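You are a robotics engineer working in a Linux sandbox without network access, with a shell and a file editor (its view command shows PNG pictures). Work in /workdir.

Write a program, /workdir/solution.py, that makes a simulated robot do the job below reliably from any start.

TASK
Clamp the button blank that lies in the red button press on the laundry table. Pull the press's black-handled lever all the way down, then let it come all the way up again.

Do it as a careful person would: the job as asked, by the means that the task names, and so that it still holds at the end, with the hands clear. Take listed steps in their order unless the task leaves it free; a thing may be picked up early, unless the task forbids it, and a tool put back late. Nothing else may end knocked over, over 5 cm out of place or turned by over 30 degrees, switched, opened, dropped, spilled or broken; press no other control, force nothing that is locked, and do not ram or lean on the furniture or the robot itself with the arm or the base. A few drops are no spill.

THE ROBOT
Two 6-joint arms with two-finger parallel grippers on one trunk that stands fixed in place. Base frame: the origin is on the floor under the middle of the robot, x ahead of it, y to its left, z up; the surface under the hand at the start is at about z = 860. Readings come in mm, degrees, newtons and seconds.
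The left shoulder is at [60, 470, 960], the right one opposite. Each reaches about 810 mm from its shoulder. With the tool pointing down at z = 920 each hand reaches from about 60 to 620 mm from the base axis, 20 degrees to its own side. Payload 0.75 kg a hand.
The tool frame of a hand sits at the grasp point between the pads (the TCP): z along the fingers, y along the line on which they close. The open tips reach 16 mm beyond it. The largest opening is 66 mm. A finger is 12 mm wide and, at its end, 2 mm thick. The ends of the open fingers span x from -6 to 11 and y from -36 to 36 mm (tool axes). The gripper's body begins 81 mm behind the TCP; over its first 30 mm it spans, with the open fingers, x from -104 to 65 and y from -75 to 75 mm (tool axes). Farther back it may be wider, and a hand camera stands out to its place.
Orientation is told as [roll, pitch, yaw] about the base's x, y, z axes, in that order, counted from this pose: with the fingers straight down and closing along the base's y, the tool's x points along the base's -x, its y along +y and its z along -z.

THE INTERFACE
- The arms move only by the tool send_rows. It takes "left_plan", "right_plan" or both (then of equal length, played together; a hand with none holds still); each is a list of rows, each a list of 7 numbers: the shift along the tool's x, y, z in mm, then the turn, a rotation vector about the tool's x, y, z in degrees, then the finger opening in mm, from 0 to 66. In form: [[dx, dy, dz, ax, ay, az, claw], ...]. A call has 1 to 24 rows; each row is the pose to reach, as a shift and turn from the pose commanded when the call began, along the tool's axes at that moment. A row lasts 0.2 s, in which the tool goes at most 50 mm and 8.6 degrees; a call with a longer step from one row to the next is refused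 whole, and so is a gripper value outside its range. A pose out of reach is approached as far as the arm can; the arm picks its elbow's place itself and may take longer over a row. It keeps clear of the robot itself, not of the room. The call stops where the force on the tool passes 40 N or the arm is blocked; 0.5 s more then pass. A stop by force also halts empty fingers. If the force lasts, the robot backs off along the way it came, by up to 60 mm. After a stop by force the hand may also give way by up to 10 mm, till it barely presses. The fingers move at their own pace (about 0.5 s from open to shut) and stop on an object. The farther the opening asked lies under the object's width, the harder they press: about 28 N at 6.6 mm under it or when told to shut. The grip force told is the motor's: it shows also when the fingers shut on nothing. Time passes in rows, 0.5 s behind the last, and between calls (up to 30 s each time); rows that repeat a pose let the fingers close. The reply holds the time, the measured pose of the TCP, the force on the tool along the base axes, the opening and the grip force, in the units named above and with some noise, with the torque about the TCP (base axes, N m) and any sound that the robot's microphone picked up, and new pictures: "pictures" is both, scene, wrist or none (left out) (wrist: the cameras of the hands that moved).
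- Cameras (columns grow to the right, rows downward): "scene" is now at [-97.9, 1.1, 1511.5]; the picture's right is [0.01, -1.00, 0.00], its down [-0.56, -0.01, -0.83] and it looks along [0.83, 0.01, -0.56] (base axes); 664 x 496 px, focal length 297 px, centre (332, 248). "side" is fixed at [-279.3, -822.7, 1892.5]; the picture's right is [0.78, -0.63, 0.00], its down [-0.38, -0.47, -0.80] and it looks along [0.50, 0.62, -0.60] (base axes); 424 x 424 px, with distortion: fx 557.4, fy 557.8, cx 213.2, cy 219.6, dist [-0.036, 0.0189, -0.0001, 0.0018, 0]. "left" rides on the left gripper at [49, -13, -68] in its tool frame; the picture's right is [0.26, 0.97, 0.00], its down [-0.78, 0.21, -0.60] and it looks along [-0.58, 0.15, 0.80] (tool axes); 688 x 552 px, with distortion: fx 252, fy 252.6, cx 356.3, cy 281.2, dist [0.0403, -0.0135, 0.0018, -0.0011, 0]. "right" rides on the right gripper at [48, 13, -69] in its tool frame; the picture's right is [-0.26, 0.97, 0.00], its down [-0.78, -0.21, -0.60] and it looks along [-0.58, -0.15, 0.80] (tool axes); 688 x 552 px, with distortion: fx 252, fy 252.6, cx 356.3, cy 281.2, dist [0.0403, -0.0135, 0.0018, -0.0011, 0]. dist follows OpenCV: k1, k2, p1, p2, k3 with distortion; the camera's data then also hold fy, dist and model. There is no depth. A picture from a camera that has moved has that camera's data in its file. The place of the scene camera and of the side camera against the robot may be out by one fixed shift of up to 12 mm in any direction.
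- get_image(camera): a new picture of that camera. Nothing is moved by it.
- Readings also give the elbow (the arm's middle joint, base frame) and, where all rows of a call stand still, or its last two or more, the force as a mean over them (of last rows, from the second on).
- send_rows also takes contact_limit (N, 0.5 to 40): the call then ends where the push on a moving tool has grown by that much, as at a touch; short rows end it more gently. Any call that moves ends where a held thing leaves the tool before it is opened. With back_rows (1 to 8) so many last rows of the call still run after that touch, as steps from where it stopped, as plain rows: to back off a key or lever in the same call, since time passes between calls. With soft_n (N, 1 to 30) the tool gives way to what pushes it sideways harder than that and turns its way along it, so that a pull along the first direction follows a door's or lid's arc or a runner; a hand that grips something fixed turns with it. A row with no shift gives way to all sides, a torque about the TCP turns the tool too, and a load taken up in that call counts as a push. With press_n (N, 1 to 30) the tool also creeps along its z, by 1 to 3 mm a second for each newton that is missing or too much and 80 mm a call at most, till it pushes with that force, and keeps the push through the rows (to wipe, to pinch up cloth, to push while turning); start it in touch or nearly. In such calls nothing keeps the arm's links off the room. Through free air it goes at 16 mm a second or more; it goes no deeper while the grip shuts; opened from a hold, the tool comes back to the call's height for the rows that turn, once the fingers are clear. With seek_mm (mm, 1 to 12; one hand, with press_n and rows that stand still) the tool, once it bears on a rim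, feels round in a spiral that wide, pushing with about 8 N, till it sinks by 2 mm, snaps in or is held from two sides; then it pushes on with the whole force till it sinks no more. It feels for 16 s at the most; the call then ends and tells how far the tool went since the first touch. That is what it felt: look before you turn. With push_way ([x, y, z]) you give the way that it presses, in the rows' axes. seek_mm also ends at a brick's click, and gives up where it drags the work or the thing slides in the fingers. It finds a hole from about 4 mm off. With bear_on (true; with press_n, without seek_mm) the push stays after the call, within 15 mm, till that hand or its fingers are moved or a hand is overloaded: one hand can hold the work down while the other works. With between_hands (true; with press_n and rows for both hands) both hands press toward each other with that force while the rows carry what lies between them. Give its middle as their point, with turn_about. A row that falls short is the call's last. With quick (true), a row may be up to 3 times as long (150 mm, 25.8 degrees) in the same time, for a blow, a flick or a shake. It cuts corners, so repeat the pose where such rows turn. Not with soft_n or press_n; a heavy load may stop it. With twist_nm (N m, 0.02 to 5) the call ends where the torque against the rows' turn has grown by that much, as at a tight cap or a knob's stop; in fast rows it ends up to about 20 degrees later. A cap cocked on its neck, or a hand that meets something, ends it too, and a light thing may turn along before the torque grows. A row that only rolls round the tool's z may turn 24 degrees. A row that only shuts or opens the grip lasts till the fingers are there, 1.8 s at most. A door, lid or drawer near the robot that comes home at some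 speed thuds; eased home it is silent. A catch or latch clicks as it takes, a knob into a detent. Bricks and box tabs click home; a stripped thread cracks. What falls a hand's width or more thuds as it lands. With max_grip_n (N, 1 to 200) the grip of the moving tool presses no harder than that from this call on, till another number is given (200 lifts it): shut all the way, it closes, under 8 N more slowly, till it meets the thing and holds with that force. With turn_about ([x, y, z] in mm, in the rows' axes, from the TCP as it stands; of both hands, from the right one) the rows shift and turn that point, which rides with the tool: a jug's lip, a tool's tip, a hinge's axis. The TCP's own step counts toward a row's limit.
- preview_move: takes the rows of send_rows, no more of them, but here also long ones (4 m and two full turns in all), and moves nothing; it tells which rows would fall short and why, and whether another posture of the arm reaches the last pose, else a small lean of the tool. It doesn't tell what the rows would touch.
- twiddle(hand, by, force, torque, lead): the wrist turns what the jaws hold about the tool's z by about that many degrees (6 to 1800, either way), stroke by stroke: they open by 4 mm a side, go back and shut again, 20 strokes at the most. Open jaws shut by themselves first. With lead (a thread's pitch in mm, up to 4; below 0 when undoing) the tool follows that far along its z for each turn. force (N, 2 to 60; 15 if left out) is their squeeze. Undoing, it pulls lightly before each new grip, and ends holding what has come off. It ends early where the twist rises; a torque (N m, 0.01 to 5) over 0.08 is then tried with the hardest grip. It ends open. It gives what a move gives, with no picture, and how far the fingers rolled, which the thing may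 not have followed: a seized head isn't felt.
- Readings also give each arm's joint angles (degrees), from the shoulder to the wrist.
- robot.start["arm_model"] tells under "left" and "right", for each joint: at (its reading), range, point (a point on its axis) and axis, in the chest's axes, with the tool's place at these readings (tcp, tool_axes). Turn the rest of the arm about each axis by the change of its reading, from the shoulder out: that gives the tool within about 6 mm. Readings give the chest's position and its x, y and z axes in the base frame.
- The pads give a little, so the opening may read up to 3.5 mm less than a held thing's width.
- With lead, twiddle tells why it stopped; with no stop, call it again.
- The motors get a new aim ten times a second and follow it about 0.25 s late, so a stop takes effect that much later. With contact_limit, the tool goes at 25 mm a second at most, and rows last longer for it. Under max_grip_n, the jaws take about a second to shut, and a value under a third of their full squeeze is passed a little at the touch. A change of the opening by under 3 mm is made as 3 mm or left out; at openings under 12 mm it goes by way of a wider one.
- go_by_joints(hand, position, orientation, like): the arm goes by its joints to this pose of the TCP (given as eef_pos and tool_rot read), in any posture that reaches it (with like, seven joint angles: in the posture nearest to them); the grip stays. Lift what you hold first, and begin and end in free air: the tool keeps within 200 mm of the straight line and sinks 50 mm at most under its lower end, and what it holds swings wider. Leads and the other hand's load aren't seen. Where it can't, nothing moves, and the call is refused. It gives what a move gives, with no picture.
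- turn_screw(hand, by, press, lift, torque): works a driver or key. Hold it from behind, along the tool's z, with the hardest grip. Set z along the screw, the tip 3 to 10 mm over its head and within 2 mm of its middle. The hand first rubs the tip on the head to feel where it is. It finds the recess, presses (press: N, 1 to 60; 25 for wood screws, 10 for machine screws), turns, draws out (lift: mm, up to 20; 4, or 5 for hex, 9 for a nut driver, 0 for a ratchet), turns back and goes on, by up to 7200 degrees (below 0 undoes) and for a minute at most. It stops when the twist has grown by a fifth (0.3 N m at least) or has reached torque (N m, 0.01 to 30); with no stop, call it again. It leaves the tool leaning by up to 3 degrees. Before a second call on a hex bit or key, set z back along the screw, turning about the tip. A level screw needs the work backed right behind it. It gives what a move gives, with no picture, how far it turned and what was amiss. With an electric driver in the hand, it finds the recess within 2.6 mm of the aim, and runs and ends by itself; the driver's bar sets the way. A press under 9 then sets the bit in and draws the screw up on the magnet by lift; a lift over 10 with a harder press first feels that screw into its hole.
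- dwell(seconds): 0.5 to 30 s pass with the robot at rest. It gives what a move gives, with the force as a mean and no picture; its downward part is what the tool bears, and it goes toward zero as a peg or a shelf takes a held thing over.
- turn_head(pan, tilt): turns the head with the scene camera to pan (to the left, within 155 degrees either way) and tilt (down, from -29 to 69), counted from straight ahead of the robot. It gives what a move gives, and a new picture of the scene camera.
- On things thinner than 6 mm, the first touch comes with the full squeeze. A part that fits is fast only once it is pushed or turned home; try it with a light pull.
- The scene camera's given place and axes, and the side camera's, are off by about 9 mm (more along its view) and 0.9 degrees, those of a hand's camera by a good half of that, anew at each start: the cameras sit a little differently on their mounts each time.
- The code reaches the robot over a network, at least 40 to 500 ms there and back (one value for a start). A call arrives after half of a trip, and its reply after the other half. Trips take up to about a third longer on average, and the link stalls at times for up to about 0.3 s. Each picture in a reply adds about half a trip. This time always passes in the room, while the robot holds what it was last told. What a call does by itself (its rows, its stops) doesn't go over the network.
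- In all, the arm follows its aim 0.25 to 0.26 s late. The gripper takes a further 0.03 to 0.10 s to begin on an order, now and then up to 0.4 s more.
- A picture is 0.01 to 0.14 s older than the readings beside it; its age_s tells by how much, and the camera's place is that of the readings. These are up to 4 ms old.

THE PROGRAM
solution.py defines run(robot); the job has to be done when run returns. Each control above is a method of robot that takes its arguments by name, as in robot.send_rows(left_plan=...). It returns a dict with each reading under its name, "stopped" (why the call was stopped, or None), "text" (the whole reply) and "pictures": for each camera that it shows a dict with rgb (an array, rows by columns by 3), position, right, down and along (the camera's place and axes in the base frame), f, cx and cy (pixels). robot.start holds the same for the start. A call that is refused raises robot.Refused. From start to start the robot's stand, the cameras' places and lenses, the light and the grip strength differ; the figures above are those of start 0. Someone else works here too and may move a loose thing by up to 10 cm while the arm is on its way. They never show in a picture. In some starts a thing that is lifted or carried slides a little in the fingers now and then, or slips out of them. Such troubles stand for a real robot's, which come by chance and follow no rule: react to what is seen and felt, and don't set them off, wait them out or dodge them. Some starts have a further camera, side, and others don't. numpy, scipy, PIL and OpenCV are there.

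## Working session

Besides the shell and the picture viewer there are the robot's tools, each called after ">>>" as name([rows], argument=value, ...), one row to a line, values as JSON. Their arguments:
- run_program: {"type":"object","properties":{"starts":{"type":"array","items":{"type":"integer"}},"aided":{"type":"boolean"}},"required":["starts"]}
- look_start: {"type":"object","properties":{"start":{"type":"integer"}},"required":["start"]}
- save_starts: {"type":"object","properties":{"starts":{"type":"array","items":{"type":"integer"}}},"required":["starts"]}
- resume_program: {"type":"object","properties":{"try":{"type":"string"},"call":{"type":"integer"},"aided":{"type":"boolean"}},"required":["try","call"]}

Start 0 reads:
time: 0.0
left_eef_pos: [300.3, 470.4, 1158.1]
left_tool_rot: [-0.1, 0.4, -0.1]
left_ft_force: [0.3, -0.5, -0.6]
left_torque: [0.02, -0.04, 0.04]
left_width: 66.0
left_grip_force: 0.0
left_joint angles: [-0.1, -19.3, 0.0, 90.8, 0.1, 108.9, -0.3]
left_elbow: [17.1, 470.0, 1262.9]
right_eef_pos: [300.5, -469.5, 1158.2]
right_tool_rot: [0.1, 0.4, 0.0]
right_ft_force: [-0.4, 1.4, 0.2]
right_torque: [-0.06, -0.01, 0.0]
right_width: 66.0
right_grip_force: 0.0
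right_joint angles: [0.0, -19.3, 0.0, 90.8, 0.1, 108.9, 0.0]
right_elbow: [17.0, -470.0, 1263.0]
chest position: [-0.0, -0.0, 960.1]
chest axes: [[1.0, 0.0, 0.0], [0.0, 1.0, 0.0], [0.0, 0.0, 1.0]]
head pan, tilt: [0.6, 34.0]
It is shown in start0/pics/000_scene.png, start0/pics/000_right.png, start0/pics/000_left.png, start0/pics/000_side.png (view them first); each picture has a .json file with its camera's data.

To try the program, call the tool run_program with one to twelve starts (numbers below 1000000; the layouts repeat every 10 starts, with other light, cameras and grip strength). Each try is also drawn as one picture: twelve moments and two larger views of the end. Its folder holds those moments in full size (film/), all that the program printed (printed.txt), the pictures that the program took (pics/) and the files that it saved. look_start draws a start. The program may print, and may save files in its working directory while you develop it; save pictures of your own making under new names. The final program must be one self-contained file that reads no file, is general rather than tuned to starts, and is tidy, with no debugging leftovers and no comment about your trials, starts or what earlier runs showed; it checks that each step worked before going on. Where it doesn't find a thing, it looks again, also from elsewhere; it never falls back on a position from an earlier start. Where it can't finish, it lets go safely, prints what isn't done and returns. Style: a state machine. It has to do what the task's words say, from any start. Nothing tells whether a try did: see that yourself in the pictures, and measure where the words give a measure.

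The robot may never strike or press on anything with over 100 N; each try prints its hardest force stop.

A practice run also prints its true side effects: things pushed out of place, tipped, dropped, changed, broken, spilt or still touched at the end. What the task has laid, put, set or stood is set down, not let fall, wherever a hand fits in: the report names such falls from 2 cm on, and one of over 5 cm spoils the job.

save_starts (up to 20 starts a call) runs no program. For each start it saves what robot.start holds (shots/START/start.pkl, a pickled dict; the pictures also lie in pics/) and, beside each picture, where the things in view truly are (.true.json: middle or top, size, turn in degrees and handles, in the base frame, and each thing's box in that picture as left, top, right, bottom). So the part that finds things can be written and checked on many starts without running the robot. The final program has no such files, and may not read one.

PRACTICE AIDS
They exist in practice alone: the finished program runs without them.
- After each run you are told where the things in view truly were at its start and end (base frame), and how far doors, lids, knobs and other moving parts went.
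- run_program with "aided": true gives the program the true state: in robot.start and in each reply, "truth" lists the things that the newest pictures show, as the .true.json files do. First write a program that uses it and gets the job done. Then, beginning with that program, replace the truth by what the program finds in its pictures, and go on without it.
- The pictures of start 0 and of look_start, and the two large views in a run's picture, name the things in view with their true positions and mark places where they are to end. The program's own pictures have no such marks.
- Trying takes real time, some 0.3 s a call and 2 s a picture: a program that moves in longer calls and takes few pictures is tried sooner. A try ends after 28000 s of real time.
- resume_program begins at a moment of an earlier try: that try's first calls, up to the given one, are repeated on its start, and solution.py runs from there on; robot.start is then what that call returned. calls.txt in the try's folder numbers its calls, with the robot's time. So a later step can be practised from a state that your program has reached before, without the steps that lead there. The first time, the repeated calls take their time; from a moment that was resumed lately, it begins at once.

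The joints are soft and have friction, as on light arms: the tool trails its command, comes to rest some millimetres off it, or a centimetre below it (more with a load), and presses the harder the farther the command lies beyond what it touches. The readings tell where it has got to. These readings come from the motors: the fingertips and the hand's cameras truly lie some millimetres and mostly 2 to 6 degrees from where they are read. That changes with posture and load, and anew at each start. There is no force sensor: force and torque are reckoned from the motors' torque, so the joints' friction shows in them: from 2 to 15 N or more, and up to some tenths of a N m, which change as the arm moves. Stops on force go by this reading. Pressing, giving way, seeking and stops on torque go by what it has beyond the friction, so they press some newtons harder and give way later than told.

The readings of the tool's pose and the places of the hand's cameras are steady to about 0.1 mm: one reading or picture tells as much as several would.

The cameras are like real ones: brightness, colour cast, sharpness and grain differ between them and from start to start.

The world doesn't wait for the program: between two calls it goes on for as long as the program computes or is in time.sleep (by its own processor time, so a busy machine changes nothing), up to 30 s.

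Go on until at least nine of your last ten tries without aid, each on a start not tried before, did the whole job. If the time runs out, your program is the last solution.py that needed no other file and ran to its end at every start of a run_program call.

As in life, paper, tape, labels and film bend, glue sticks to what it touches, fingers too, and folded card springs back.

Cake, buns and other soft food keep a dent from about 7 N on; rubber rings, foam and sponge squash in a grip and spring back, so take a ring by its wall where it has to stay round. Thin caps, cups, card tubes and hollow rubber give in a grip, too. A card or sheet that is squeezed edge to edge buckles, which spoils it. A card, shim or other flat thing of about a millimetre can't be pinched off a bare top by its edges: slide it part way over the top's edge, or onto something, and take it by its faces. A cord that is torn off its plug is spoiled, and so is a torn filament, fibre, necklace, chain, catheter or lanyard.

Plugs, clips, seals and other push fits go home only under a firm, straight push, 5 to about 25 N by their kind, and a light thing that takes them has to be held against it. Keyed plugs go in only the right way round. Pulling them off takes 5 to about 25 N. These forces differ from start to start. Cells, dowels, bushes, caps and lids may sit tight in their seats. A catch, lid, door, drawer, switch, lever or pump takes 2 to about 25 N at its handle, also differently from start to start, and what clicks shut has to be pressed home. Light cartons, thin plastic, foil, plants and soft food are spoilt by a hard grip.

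```bash
cd /workdir; ls -laR . | head -50; cat start0/pics/*.json
```

```text
.:
total 16
drwxr-xr-x  4 agent agent 4096 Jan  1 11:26 .
drwxr-xr-x 22 root  root  4096 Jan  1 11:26 ..
drwxr-xr-x  2 agent agent 4096 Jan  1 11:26 pics
drwxr-xr-x  3 agent agent 4096 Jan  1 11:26 start0

./pics:
total 8
drwxr-xr-x 2 agent agent 4096 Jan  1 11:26 .
drwxr-xr-x 4 agent agent 4096 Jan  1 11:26 ..

./start0:
total 12
drwxr-xr-x 3 agent agent 4096 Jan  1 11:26 .
drwxr-xr-x 4 agent agent 4096 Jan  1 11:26 ..
drwxr-xr-x 2 agent agent 4096 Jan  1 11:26 pics

./start0/pics:
total 1772
drwxr-xr-x 2 agent agent   4096 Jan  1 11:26 .
drwxr-xr-x 3 agent agent   4096 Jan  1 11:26 ..
-rw-r--r-- 1 agent agent    275 Jan  1  1970 000_left.json
-rw-r--r-- 1 agent agent 507519 Jan  1  1970 000_left.png
-rw-r--r-- 1 agent agent    277 Jan  1  1970 000_right.json
-rw-r--r-- 1 agent agent 521137 Jan  1  1970 000_right.png
-rw-r--r-- 1 agent agent    192 Jan  1  1970 000_scene.json
-rw-r--r-- 1 agent agent 439208 Jan  1  1970 000_scene.png
-rw-r--r-- 1 agent agent    274 Jan  1  1970 000_side.json
-rw-r--r-- 1 agent agent 311603 Jan  1  1970 000_side.png
{"position": [250.9, 457.9, 1226.9], "right": [-0.2543, 0.9672, -0.0005], "down": [0.7806, 0.2056, 0.5903], "along": [0.571, 0.1497, -0.8072], "f": 252.0, "cx": 356.3, "cy": 281.2, "fy": 252.6, "dist": [0.0403, -0.0135, 0.0018, -0.0011, 0], "model": "radial", "age_s": 0.039}{"position": [252.4, -457.2, 1228.3], "right": [0.2559, 0.9667, -0.0008], "down": [0.7801, -0.206, 0.5907], "along": [0.5709, -0.1517, -0.8069], "f": 252.0, "cx": 356.3, "cy": 281.2, "fy": 252.6, "dist": [0.0403, -0.0135, 0.0018, -0.0011, 0], "model": "radial", "age_s": 0.018}{"position": [-97.9, 1.1, 1511.5], "right": [0.0101, -0.9999, 0.0], "down": [-0.5592, -0.0057, -0.829],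 "along": [0.8289, 0.0084, -0.5593], "f": 296.8, "cx": 332.0, "cy": 248.0, "age_s": 0.02}{"position": [-279.3, -822.7, 1892.5], "right": [0.7757, -0.6312, 0.0], "down": [-0.3793, -0.4661, -0.7993], "along": [0.5045, 0.62, -0.6009], "f": 557.4, "cx": 213.2, "cy": 219.6, "fy": 557.8, "dist": [-0.036, 0.0189, -0.0001, 0.0018, 0], "model": "radial", "age_s": 0.074}
```

View /workdir/start0/pics/000_scene.png

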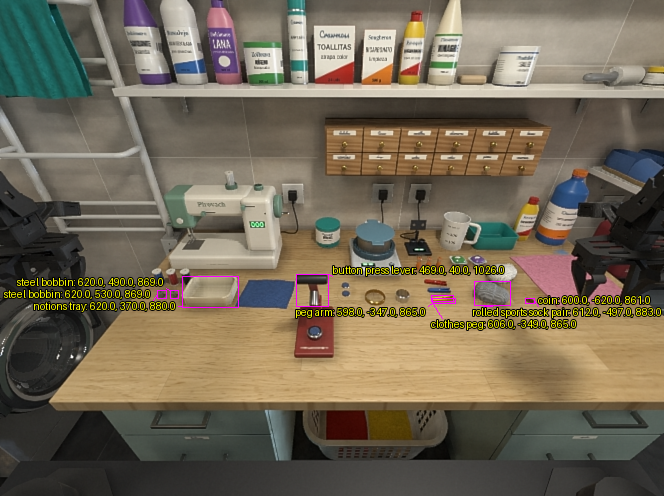

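View /workdir/start0/pics/000_right.png

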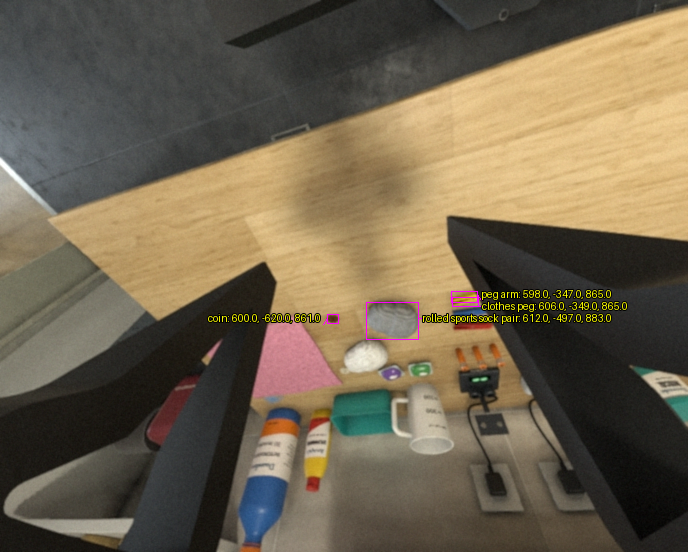

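View /workdir/start0/pics/000_left.png

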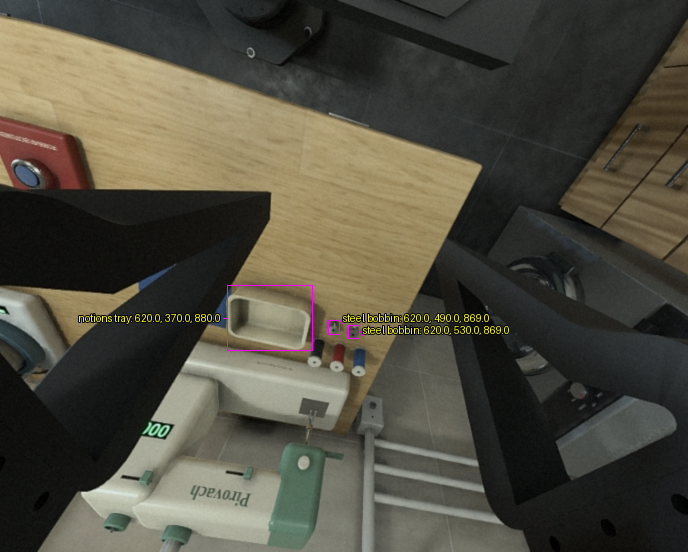

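View /workdir/start0/pics/000_side.png

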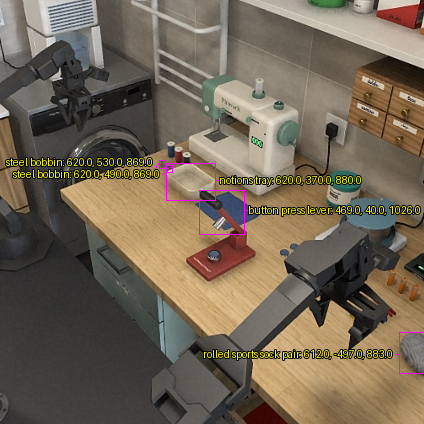

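>>> save_starts(starts=[0,1,2,3,4,5,6,7,8,9,10,11,12,13,14,15,16,17,18,19])

```text
shots/0: start.pkl, pics/000_scene.true.json, pics/000_right.true.json, pics/000_left.true.json, pics/000_side.true.json
shots/1: start.pkl, pics/000_scene.true.json, pics/000_right.true.json, pics/000_left.true.json, pics/000_side.true.json
shots/2: start.pkl, pics/000_scene.true.json, pics/000_right.true.json, pics/000_left.true.json, pics/000_side.true.json
shots/3: start.pkl, pics/000_scene.true.json, pics/000_right.true.json, pics/000_left.true.json, pics/000_side.true.json
shots/4: start.pkl, pics/000_scene.true.json, pics/000_right.true.json, pics/000_left.true.json, pics/000_side.true.json
shots/5: start.pkl, pics/000_scene.true.json, pics/000_right.true.json, pics/000_left.true.json, pics/000_side.true.json
shots/6: start.pkl, pics/000_scene.true.json, pics/000_right.true.json, pics/000_left.true.json, pics/000_side.true.json
shots/7: start.pkl, pics/000_scene.true.json, pics/000_right.true.json, pics/000_left.true.json, pics/000_side.true.json
shots/8: start.pkl, pics/000_scene.true.json, pics/000_right.true.json, pics/000_left.true.json, pics/000_side.true.json
shots/9: start.pkl, pics/000_scene.true.json, pics/000_right.true.json, pics/000_left.true.json, pics/000_side.true.json
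shots/10: start.pkl, pics/000_scene.true.json, pics/000_right.true.json, pics/000_left.true.json, pics/000_side.true.json
shots/11: start.pkl, pics/000_scene.true.json, pics/000_right.true.json, pics/000_left.true.json, pics/000_side.true.json
shots/12: start.pkl, pics/000_scene.true.json, pics/000_right.true.json, pics/000_left.true.json, pics/000_side.true.json
shots/13: start.pkl, pics/000_scene.true.json, pics/000_right.true.json, pics/000_left.true.json, pics/000_side.true.json
shots/14: start.pkl, pics/000_scene.true.json, pics/000_right.true.json, pics/000_left.true.json, pics/000_side.true.json
shots/15: start.pkl, pics/000_scene.true.json, pics/000_right.true.json, pics/000_left.true.json, pics/000_side.true.json
shots/16: start.pkl, pics/000_scene.true.json, pics/000_right.true.json, pics/000_left.true.json, pics/000_side.true.json
shots/17: start.pkl, pics/000_scene.true.json, pics/000_right.true.json, pics/000_left.true.json, pics/000_side.true.json
shots/18: start.pkl, pics/000_scene.true.json, pics/000_right.true.json, pics/000_left.true.json, pics/000_side.true.json
shots/19: start.pkl, pics/000_scene.true.json, pics/000_right.true.json, pics/000_left.true.json, pics/000_side.true.json
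```

```bash
cd /workdir; ls -R shots | head -40; nproc; python -c "import cv2,scipy,numpy,sys;print(cv2.__version__,scipy.__version__,numpy.__version__,sys.version)"; pip list 2>/dev/null
```

```text
shots:
0
1
10
11
12
13
14
15
16
17
18
19
2
3
4
5
6
7
8
9

shots/0:
pics
start.pkl

shots/0/pics:
000_left.json
000_left.png
000_left.true.json
000_right.json
000_right.png
000_right.true.json
000_scene.json
000_scene.png
000_scene.true.json
000_side.json
000_side.png
000_side.true.json

2
4.12.0 1.16.1 2.3.5 3.13.15 (main, Aug  5 2026, 12:25:43) [GCC 15.3.0]
```

```bash
cd /workdir; cat shots/0/pics/000_scene.true.json; echo; python -c "
import pickle,json
s=pickle.load(open('shots/0/start.pkl','rb'))
for k,v in s.items():
    if k=='pictures':
        for c,p in v.items(): print(c,{a:(b if a!='rgb' else b.shape) for a,b in p.items()})
    else: print(k,':',v)
"
for i in $(seq 0 19); do python -c "
import json,pickle
s=pickle.load(open('shots/$i/start.pkl','rb'))
t=json.load(open('shots/$i/pics/000_scene.true.json'))
t=t if isinstance(t,list) else t.get('things',t)
print($i,[x for x in t if 'press' in str(x)], list(s['pictures']), s['left_eef_pos'], s['pictures']['scene']['position'],s['pictures']['scene']['f'])
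"; done
```

```text
{"time_s": 0.0, "things": [{"name": "button press lever", "centre": [469.0, 40.0, 1026.0], "handles": [[435.0, 40.0, 1080.0]], "moves": "turns", "axis": [0.0, -1.0, 0.0], "pivot": [535.0, 40.0, 937.0], "now": -55.0, "shut_open": [-55.0, 0.0], "box": [296, 274, 328, 306]}, {"name": "rolled sports sock pair", "centre": [612.0, -497.0, 883.0], "corners": [[572.0, -526.0, 879.0], [603.0, -547.0, 879.0], [653.0, -478.0, 882.0], [609.0, -453.0, 880.0]], "top_z": 912.0, "box": [474, 281, 510, 305]}, {"name": "steel bobbin", "centre": [620.0, 490.0, 869.0], "size": [20.0, 20.0, 18.0], "yaw": -90.0, "tilt": 0, "foot_top_z": [860.0, 878.0], "box": [170, 290, 178, 298]}, {"name": "peg arm", "centre": [598.0, -347.0, 865.0], "moves": "turns", "axis": [0.0, 0.0, 1.0], "pivot": [602.0, -350.0, 865.0], "now": -0.0, "shut_open": [0.0, 14.0], "box": [432, 298, 455, 303]}, {"name": "steel bobbin", "centre": [620.0, 530.0, 869.0], "size": [20.0, 20.0, 18.0], "yaw": -90.0, "tilt": 0, "foot_top_z": [860.0, 878.0], "box": [157, 290, 166, 298]}, {"name": "notions tray", "centre": [620.0, 370.0, 880.0], "size": [140.0, 100.0, 40.0], "yaw": -90.0, "tilt": 0, "foot_top_z": [860.0, 900.0], "box": [182, 276, 238, 307]}, {"name": "clothes peg", "centre": [606.0, -349.0, 865.0], "size": [72.0, 7.0, 10.0], "yaw": -82.0, "tilt": 0, "foot_top_z": [860.0, 870.0], "box": [431, 295, 453, 301]}, {"name": "coin", "centre": [600.0, -620.0, 861.0], "size": [24.0, 24.0, 2.0], "yaw": 90.0, "tilt": 0, "foot_top_z": [860.0, 862.0], "box": [525, 298, 534, 303]}]}
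stopped : None
text : time: 0.0
left_eef_pos: [300.3, 470.4, 1158.1]
left_tool_rot: [-0.1, 0.4, -0.1]
left_ft_force: [0.3, -0.5, -0.6]
left_torque: [0.02, -0.04, 0.04]
left_width: 66.0
left_grip_force: 0.0
left_joint angles: [-0.1, -19.3, 0.0, 90.8, 0.1, 108.9, -0.3]
left_elbow: [17.1, 470.0, 1262.9]
right_eef_pos: [300.5, -469.5, 1158.2]
right_tool_rot: [0.1, 0.4, 0.0]
right_ft_force: [-0.4, 1.4, 0.2]
right_torque: [-0.06, -0.01, 0.0]
right_width: 66.0
right_grip_force: 0.0
right_joint angles: [0.0, -19.3, 0.0, 90.8, 0.1, 108.9, 0.0]
right_elbow: [17.0, -470.0, 1263.0]
chest position: [-0.0, -0.0, 960.1]
chest axes: [[1.0, 0.0, 0.0], [0.0, 1.0, 0.0], [0.0, 0.0, 1.0]]
head pan, tilt: [0.6, 34.0]
time : 0.0
left_eef_pos : [300.3, 470.4, 1158.1]
left_tool_rot : [-0.1, 0.4, -0.1]
left_ft_force : [0.3, -0.5, -0.6]
left_torque : [0.02, -0.04, 0.04]
left_width : 66.0
left_grip_force : 0.0
left_joint angles : [-0.1, -19.3, 0.0, 90.8, 0.1, 108.9, -0.3]
left_elbow : [17.1, 470.0, 1262.9]
right_eef_pos : [300.5, -469.5, 1158.2]
right_tool_rot : [0.1, 0.4, 0.0]
right_ft_force : [-0.4, 1.4, 0.2]
right_torque : [-0.06, -0.01, 0.0]
right_width : 66.0
right_grip_force : 0.0
right_joint angles : [0.0, -19.3, 0.0, 90.8, 0.1, 108.9, 0.0]
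right_elbow : [17.0, -470.0, 1263.0]
chest position : [-0.0, -0.0, 960.1]
chest axes : [[1.0, 0.0, 0.0], [0.0, 1.0, 0.0], [0.0, 0.0, 1.0]]
head pan, tilt : [0.6, 34.0]
scene {'position': array([-9.7900e+01,  1.1000e+00,  1.5115e+03]), 'right': array([ 0.0101, -0.9999,  0.    ]), 'down': array([-0.5592, -0.0057, -0.829 ]), 'along': array([ 0.8289,  0.0084, -0.5593]), 'f': 296.8, 'cx': 332.0, 'cy': 248.0, 'age_s': 0.02, 'rgb': (496, 664, 3)}
right {'position': array([ 252.4, -457.2, 1228.3]), 'right': array([ 2.559e-01,  9.667e-01, -8.000e-04]), 'down': array([ 0.7801, -0.206 ,  0.5907]), 'along': array([ 0.5709, -0.1517, -0.8069]), 'f': 252.0, 'cx': 356.3, 'cy': 281.2, 'fy': 252.6, 'dist': array([ 0.0403, -0.0135,  0.0018, -0.0011,  0.    ]), 'model': 'radial', 'age_s': 0.018, 'rgb': (552, 688, 3)}
left {'position': array([ 250.9,  457.9, 1226.9]), 'right': array([-2.543e-01,  9.672e-01, -5.000e-04]), 'down': array([0.7806, 0.2056, 0.5903]), 'along': array([ 0.571 ,  0.1497, -0.8072]), 'f': 252.0, 'cx': 356.3, 'cy': 281.2, 'fy': 252.6, 'dist': array([ 0.0403, -0.0135,  0.0018, -0.0011,  0.    ]), 'model': 'radial', 'age_s': 0.039, 'rgb': (552, 688, 3)}
side {'position': array([-279.3, -822.7, 1892.5]), 'right': array([ 0.7757, -0.6312,  0.    ]), 'down': array([-0.3793, -0.4661, -0.7993]), 'along': array([ 0.5045,  0.62  , -0.6009]), 'f': 557.4, 'cx': 213.2, 'cy': 219.6, 'fy': 557.8, 'dist': array([-0.036 ,  0.0189, -0.0001,  0.0018,  0.    ]), 'model': 'radial', 'age_s': 0.074, 'rgb': (424, 424, 3)}
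arm_model : {'left': {'at': [-0.14, -19.28, 0.0, 90.79, 0.09, 108.93, -0.26], 'range': [[-175.0, 175.0], [-104.0, 70.0], [0.0, 0.0], [2.0, 178.0], [-175.0, 175.0], [-105.0, 126.0], [-175.0, 175.0]], 'point': [[60.0, 470.0, -48.0], [60.0, 470.0, 0.0], [60.0, 470.0, 0.0], [17.2, 469.9, 302.8], [206.9, 470.4, 366.2], [301.7, 470.6, 397.9], [300.9, 470.4, 293.2]], 'axis': [[0.0, 0.0, -1.0], [-0.0024, 1.0, 0.0], [0.0, 0.0, 0.0], [-0.0024, 1.0, 0.0], [-0.9484, -0.0023, -0.317], [-0.0019, 1.0, -0.0015], [0.0079, 0.0015, 1.0]], 'slides': [False, False, False, False, False, False, False], 'tcp': [300.2, 470.3, 198.2], 'tool_axes': [[-1.0, 0.0019, 0.0071], [0.0019, 1.0, -0.0015], [-0.0071, -0.0015, -1.0]]}, 'right': {'at': [0.02, -19.25, 0.0, 90.76, 0.12, 108.92, 0.0], 'range': [[-175.0, 175.0], [-104.0, 70.0], [0.0, 0.0], [2.0, 178.0], [-175.0, 175.0], [-105.0, 126.0], [-175.0, 175.0]], 'point': [[60.0, -470.0, -48.1], [60.0, -470.0, 0.0], [60.0, -470.0, 0.0], [17.3, -470.0, 302.9], [207.0, -469.9, 366.3], [301.8, -469.9, 398.0], [301.0, -469.7, 293.3]], 'axis': [[0.0, 0.0, 1.0], [-0.0003, 1.0, 0.0], [0.0, 0.0, 0.0], [-0.0003, 1.0, 0.0], [0.9484, 0.0003, 0.3172], [-0.001, 1.0, 0.002], [-0.0075, 0.002, -1.0]], 'slides': [False, False, False, False, False, False, False], 'tcp': [300.4, -469.5, 198.3], 'tool_axes': [[-1.0, -0.0002, 0.0067], [-0.0001, 1.0, 0.002], [-0.0067, 0.002, -1.0]]}}
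0 [{'name': 'button press lever', 'centre': [469.0, 40.0, 1026.0], 'handles': [[435.0, 40.0, 1080.0]], 'moves': 'turns', 'axis': [0.0, -1.0, 0.0], 'pivot': [535.0, 40.0, 937.0], 'now': -55.0, 'shut_open': [-55.0, 0.0], 'box': [296, 274, 328, 306]}] ['scene', 'right', 'left', 'side'] [300.3, 470.4, 1158.1] [-9.7900e+01  1.1000e+00  1.5115e+03] 296.8
1 [{'name': 'button press lever', 'centre': [519.0, -10.0, 1026.0], 'handles': [[485.0, -10.0, 1080.0]], 'moves': 'turns', 'axis': [0.0, -1.0, 0.0], 'pivot': [585.0, -10.0, 937.0], 'now': -55.0, 'shut_open': [-55.0, 0.0], 'box': [365, 240, 390, 267]}] ['scene', 'right', 'left', 'side'] [300.2, 470.3, 1157.8] [-100.2   19.2 1506. ] 258.2
2 [{'name': 'button press lever', 'centre': [469.0, -10.0, 1026.0], 'handles': [[435.0, -10.0, 1080.0]], 'moves': 'turns', 'axis': [0.0, -1.0, 0.0], 'pivot': [535.0, -10.0, 937.0], 'now': -55.0, 'shut_open': [-55.0, 0.0], 'box': [312, 216, 342, 247]}] ['scene', 'right', 'left', 'side'] [300.1, 470.4, 1158.2] [-105.8   -3.6 1495.5] 280.9
3 [{'name': 'button press lever', 'centre': [469.0, 40.0, 1026.0], 'handles': [[435.0, 40.0, 1080.0]], 'moves': 'turns', 'axis': [0.0, -1.0, 0.0], 'pivot': [535.0, 40.0, 937.0], 'now': -55.0, 'shut_open': [-55.0, 0.0], 'box': [286, 196, 320, 231]}] ['scene', 'right', 'left', 'side'] [300.6, 470.1, 1158.2] [-111.3   -1.9 1486.8] 313.2
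4 [{'name': 'button press lever', 'centre': [519.0, -10.0, 1026.0], 'handles': [[485.0, -10.0, 1080.0]], 'moves': 'turns', 'axis': [0.0, -1.0, 0.0], 'pivot': [585.0, -10.0, 937.0], 'now': -55.0, 'shut_open': [-55.0, 0.0], 'box': [375, 277, 402, 306]}] ['scene', 'right', 'left', 'side'] [300.4, 469.6, 1157.8] [ -97.7   22.2 1518.1] 258.3
5 [{'name': 'button press lever', 'centre': [469.0, -10.0, 1026.0], 'handles': [[435.0, -10.0, 1080.0]], 'moves': 'turns', 'axis': [0.0, -1.0, 0.0], 'pivot': [535.0, -10.0, 937.0], 'now': -55.0, 'shut_open': [-55.0, 0.0], 'box': [369, 183, 404, 222]}] ['scene', 'right', 'left', 'side'] [300.5, 470.3, 1157.5] [-112.6   16.  1486.9] 327.3
6 [{'name': 'button press lever', 'centre': [469.0, 40.0, 1026.0], 'handles': [[435.0, 40.0, 1080.0]], 'moves': 'turns', 'axis': [0.0, -1.0, 0.0], 'pivot': [535.0, 40.0, 937.0], 'now': -55.0, 'shut_open': [-55.0, 0.0], 'box': [407, 216, 439, 252]}] ['scene', 'right', 'left', 'side'] [300.1, 470.1, 1158.4] [-114.3   38.  1493.8] 282.7
7 [{'name': 'button press lever', 'centre': [519.0, -10.0, 1026.0], 'handles': [[485.0, -10.0, 1080.0]], 'moves': 'turns', 'axis': [0.0, -1.0, 0.0], 'pivot': [585.0, -10.0, 937.0], 'now': -55.0, 'shut_open': [-55.0, 0.0], 'box': [229, 242, 260, 275]}] ['scene', 'right', 'left', 'side'] [300.4, 470.2, 1157.7] [-105.1  -30.8 1505.2] 287.8
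8 [{'name': 'button press lever', 'centre': [469.0, -10.0, 1026.0], 'handles': [[435.0, -10.0, 1080.0]], 'moves': 'turns', 'axis': [0.0, -1.0, 0.0], 'pivot': [535.0, -10.0, 937.0], 'now': -55.0, 'shut_open': [-55.0, 0.0], 'box': [410, 160, 441, 194]}] ['scene', 'right', 'left', 'side'] [300.0, 470.0, 1157.9] [-124.7   28.5 1476.2] 250.6
9 [{'name': 'button press lever', 'centre': [469.0, 40.0, 1026.0], 'handles': [[435.0, 40.0, 1080.0]], 'moves': 'turns', 'axis': [0.0, -1.0, 0.0], 'pivot': [535.0, 40.0, 937.0], 'now': -55.0, 'shut_open': [-55.0, 0.0], 'box': [319, 164, 356, 205]}] ['scene', 'right', 'left', 'side'] [300.6, 469.8, 1158.1] [-112.6    8.8 1485.7] 338.9
10 [{'name': 'button press lever', 'centre': [469.0, 40.0, 1026.0], 'handles': [[435.0, 40.0, 1080.0]], 'moves': 'turns', 'axis': [0.0, -1.0, 0.0], 'pivot': [535.0, 40.0, 937.0], 'now': -55.0, 'shut_open': [-55.0, 0.0], 'box': [223, 190, 258, 226]}, {'name': 'button press', 'centre': [475.0, 40.0, 894.0], 'size': [100.0, 170.0, 68.0], 'yaw': -90.0, 'tilt': 0, 'foot_top_z': [860.0, 928.0], 'box': [238, 215, 279, 278]}] ['scene', 'right', 'left', 'side'] [243.0, 158.4, 1215.6] [-114.9  -23.4 1485.8] 295.5
11 [{'name': 'button press lever', 'centre': [519.0, -10.0, 1026.0], 'handles': [[485.0, -10.0, 1080.0]], 'moves': 'turns', 'axis': [0.0, -1.0, 0.0], 'pivot': [585.0, -10.0, 937.0], 'now': -55.0, 'shut_open': [-55.0, 0.0], 'box': [368, 203, 396, 234]}] ['scene', 'right', 'left', 'side'] [300.2, 470.3, 1157.6] [-107.9   15.7 1494. ] 270.4
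12 [{'name': 'button press lever', 'centre': [469.0, -10.0, 1026.0], 'handles': [[435.0, -10.0, 1080.0]], 'moves': 'turns', 'axis': [0.0, -1.0, 0.0], 'pivot': [535.0, -10.0, 937.0], 'now': -55.0, 'shut_open': [-55.0, 0.0], 'box': [224, 196, 260, 234]}] ['scene', 'right', 'left', 'side'] [300.4, 470.4, 1158.2] [-113.5  -28.7 1489.9] 307.7
13 [{'name': 'button press lever', 'centre': [469.0, 40.0, 1026.0], 'handles': [[435.0, 40.0, 1080.0]], 'moves': 'turns', 'axis': [0.0, -1.0, 0.0], 'pivot': [535.0, 40.0, 937.0], 'now': -55.0, 'shut_open': [-55.0, 0.0], 'box': [252, 191, 286, 227]}] ['scene', 'right', 'left', 'side'] [300.3, 470.0, 1158.2] [-112.5  -16.  1486.9] 297.3
14 [{'name': 'button press lever', 'centre': [519.0, -10.0, 1026.0], 'handles': [[485.0, -10.0, 1080.0]], 'moves': 'turns', 'axis': [0.0, -1.0, 0.0], 'pivot': [585.0, -10.0, 937.0], 'now': -55.0, 'shut_open': [-55.0, 0.0], 'box': [379, 193, 410, 227]}] ['scene', 'right', 'left', 'side'] [300.4, 469.8, 1157.7] [-110.3   21.8 1491.9] 294.0
15 [{'name': 'button press lever', 'centre': [469.0, -10.0, 1026.0], 'handles': [[435.0, -10.0, 1080.0]], 'moves': 'turns', 'axis': [0.0, -1.0, 0.0], 'pivot': [535.0, -10.0, 937.0], 'now': -55.0, 'shut_open': [-55.0, 0.0], 'box': [250, 244, 278, 274]}] ['scene', 'right', 'left', 'side'] [300.3, 470.3, 1157.4] [-108.2  -33.6 1501.2] 253.2
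16 [{'name': 'button press lever', 'centre': [469.0, 40.0, 1026.0], 'handles': [[435.0, 40.0, 1080.0]], 'moves': 'turns', 'axis': [0.0, -1.0, 0.0], 'pivot': [535.0, 40.0, 937.0], 'now': -55.0, 'shut_open': [-55.0, 0.0], 'box': [376, 260, 409, 296]}] ['scene', 'right', 'left', 'side'] [300.3, 470.0, 1158.3] [-102.7   29.  1509.3] 321.5
17 [{'name': 'button press lever', 'centre': [519.0, -10.0, 1026.0], 'handles': [[485.0, -10.0, 1080.0]], 'moves': 'turns', 'axis': [0.0, -1.0, 0.0], 'pivot': [585.0, -10.0, 937.0], 'now': -55.0, 'shut_open': [-55.0, 0.0], 'box': [252, 245, 288, 285]}] ['scene', 'right', 'left', 'side'] [300.3, 470.1, 1157.5] [-101.9  -21.9 1507.2] 341.2
18 [{'name': 'button press lever', 'centre': [469.0, -10.0, 1026.0], 'handles': [[435.0, -10.0, 1080.0]], 'moves': 'turns', 'axis': [0.0, -1.0, 0.0], 'pivot': [535.0, -10.0, 937.0], 'now': -55.0, 'shut_open': [-55.0, 0.0], 'box': [336, 221, 362, 249]}] ['scene', 'right', 'left', 'side'] [300.2, 470.1, 1158.0] [-105.8    5.8 1495.5] 252.6
19 [{'name': 'button press lever', 'centre': [469.0, 40.0, 1026.0], 'handles': [[435.0, 40.0, 1080.0]], 'moves': 'turns', 'axis': [0.0, -1.0, 0.0], 'pivot': [535.0, 40.0, 937.0], 'now': -55.0, 'shut_open': [-55.0, 0.0], 'box': [376, 265, 404, 295]}] ['scene', 'right', 'left', 'side'] [300.4, 469.6, 1158.3] [-102.7   32.1 1511.6] 255.5
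```

```bash
cd /workdir; mkdir -p dev; cat > dev/mont.py <<'E'
import pickle,cv2,numpy as np,json
S=[pickle.load(open(f'shots/{i}/start.pkl','rb')) for i in range(20)]
for k in range(2):
    ims=[cv2.cvtColor(s['pictures']['scene']['rgb'],cv2.COLOR_RGB2BGR) for s in S[k*10:k*10+9]]
    cv2.imwrite(f'dev/m{k}.png',np.vstack([np.hstack(ims[r*3:r*3+3]) for r in range(3)]))
cr=[]
for i,s in enumerate(S):
    t=[x for x in json.load(open(f'shots/{i}/pics/000_scene.true.json'))['things'] if x['name']=='button press lever'][0]
    b=t['box'];cx=(b[0]+b[2])//2;cy=b[1]
    im=s['pictures']['scene']['rgb'][cy-15:cy+105,cx-45:cx+45]
    cr.append(cv2.resize(cv2.cvtColor(im,cv2.COLOR_RGB2BGR),None,fx=3.5,fy=3.5,interpolation=cv2.INTER_CUBIC))
cv2.imwrite('dev/c.png',np.vstack([np.hstack(cr[r*5:r*5+5]) for r in range(4)]))
for i,s in enumerate(S): print(i,s['left_eef_pos'],s['left_tool_rot'],s['right_eef_pos'],s['right_tool_rot'],s['chest position'],s['head pan, tilt'],s['pictures']['scene']['rgb'].shape,s['pictures']['left']['rgb'].shape,s['pictures']['left']['f'], s['pictures']['scene'].get('dist'))
E
python dev/mont.py
```

```text
0 [300.3, 470.4, 1158.1] [-0.1, 0.4, -0.1] [300.5, -469.5, 1158.2] [0.1, 0.4, 0.0] [-0.0, -0.0, 960.1] [0.6, 34.0] (496, 664, 3) (552, 688, 3) 252.0 None
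1 [300.2, 470.3, 1157.8] [0.0, 0.4, -0.1] [300.4, -470.4, 1158.1] [-0.1, 0.4, 0.1] [-0.0, -0.1, 960.1] [10.2, 36.4] (496, 664, 3) (552, 688, 3) 252.0 None
2 [300.1, 470.4, 1158.2] [-0.1, 0.3, -0.1] [300.8, -470.5, 1158.1] [-0.1, 0.4, -0.2] [0.2, -0.1, 960.1] [-2.0, 42.7] (496, 664, 3) (552, 688, 3) 252.0 None
3 [300.6, 470.1, 1158.2] [-0.1, 0.3, -0.1] [300.6, -469.7, 1158.3] [0.1, 0.4, -0.1] [-0.1, -0.0, 960.0] [-1.2, 47.7] (496, 664, 3) (552, 688, 3) 252.0 None
4 [300.4, 469.6, 1157.8] [0.1, 0.5, 0.0] [300.7, -470.1, 1157.8] [0.1, 0.5, 0.1] [0.1, -0.1, 959.9] [11.5, 30.6] (496, 664, 3) (552, 688, 3) 252.0 None
5 [300.5, 470.3, 1157.5] [-0.1, 0.5, -0.2] [300.9, -470.2, 1158.7] [0.1, 0.2, -0.3] [-0.1, -0.1, 960.0] [9.6, 47.7] (496, 664, 3) (552, 688, 3) 252.0 None
6 [300.1, 470.1, 1158.4] [0.0, 0.3, -0.1] [300.4, -470.0, 1158.8] [0.1, 0.3, -0.3] [-0.1, -0.2, 960.0] [22.3, 43.7] (496, 664, 3) (552, 688, 3) 252.0 None
7 [300.4, 470.2, 1157.7] [-0.1, 0.5, -0.1] [300.7, -469.5, 1158.3] [0.0, 0.4, -0.1] [0.1, 0.1, 960.2] [-16.8, 37.3] (496, 664, 3) (552, 688, 3) 252.0 None
8 [300.0, 470.0, 1157.9] [0.0, 0.5, 0.1] [300.4, -469.9, 1158.7] [-0.1, 0.3, -0.2] [0.1, -0.0, 960.0] [19.1, 54.5] (496, 664, 3) (552, 688, 3) 252.0 None
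9 [300.6, 469.8, 1158.1] [0.0, 0.3, 0.1] [300.4, -470.1, 1158.6] [-0.1, 0.3, 0.2] [0.0, -0.1, 959.9] [5.4, 48.5] (496, 664, 3) (552, 688, 3) 252.0 None
10 [243.0, 158.4, 1215.6] [0.3, 0.2, -0.1] [300.3, -469.4, 1158.2] [0.1, 0.4, 0.0] [0.2, -0.1, 960.0] [-14.2, 48.3] (496, 664, 3) (552, 688, 3) 252.0 None
11 [300.2, 470.3, 1157.6] [0.0, 0.5, -0.1] [300.2, -470.3, 1158.5] [-0.1, 0.4, 0.1] [0.1, -0.1, 959.9] [9.0, 43.6] (496, 664, 3) (552, 688, 3) 252.0 None
12 [300.4, 470.4, 1158.2] [-0.1, 0.3, -0.1] [300.7, -470.7, 1157.9] [-0.1, 0.4, -0.2] [0.0, -0.1, 960.0] [-17.0, 45.9] (496, 664, 3) (552, 688, 3) 252.0 None
13 [300.3, 470.0, 1158.2] [-0.1, 0.4, -0.1] [300.8, -469.7, 1158.1] [0.1, 0.4, -0.1] [0.1, -0.0, 960.0] [-9.6, 47.7] (496, 664, 3) (552, 688, 3) 252.0 None
14 [300.4, 469.8, 1157.7] [0.1, 0.5, 0.0] [300.7, -470.2, 1158.2] [0.1, 0.5, 0.1] [0.2, -0.2, 959.9] [12.7, 44.8] (496, 664, 3) (552, 688, 3) 252.0 None
15 [300.3, 470.3, 1157.4] [-0.1, 0.5, -0.2] [300.9, -470.2, 1158.5] [0.1, 0.3, -0.2] [-0.0, -0.1, 960.0] [-18.8, 39.5] (496, 664, 3) (552, 688, 3) 252.0 None
16 [300.3, 470.0, 1158.3] [0.0, 0.3, -0.1] [300.4, -470.1, 1158.6] [0.1, 0.3, -0.3] [-0.0, 0.0, 960.1] [15.5, 35.2] (496, 664, 3) (552, 688, 3) 252.0 None
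17 [300.3, 470.1, 1157.5] [-0.1, 0.5, -0.1] [300.6, -469.6, 1158.1] [0.1, 0.4, -0.1] [0.1, 0.0, 960.0] [-11.8, 36.3] (496, 664, 3) (552, 688, 3) 252.0 None
18 [300.2, 470.1, 1158.0] [0.0, 0.5, 0.1] [300.5, -470.0, 1158.4] [-0.1, 0.3, -0.1] [-0.1, 0.0, 960.2] [3.3, 42.7] (496, 664, 3) (552, 688, 3) 252.0 None
19 [300.4, 469.6, 1158.3] [0.0, 0.3, 0.1] [300.4, -470.0, 1158.6] [-0.1, 0.3, 0.2] [-0.0, 0.1, 960.0] [17.1, 34.0] (496, 664, 3) (552, 688, 3) 252.0 None
```

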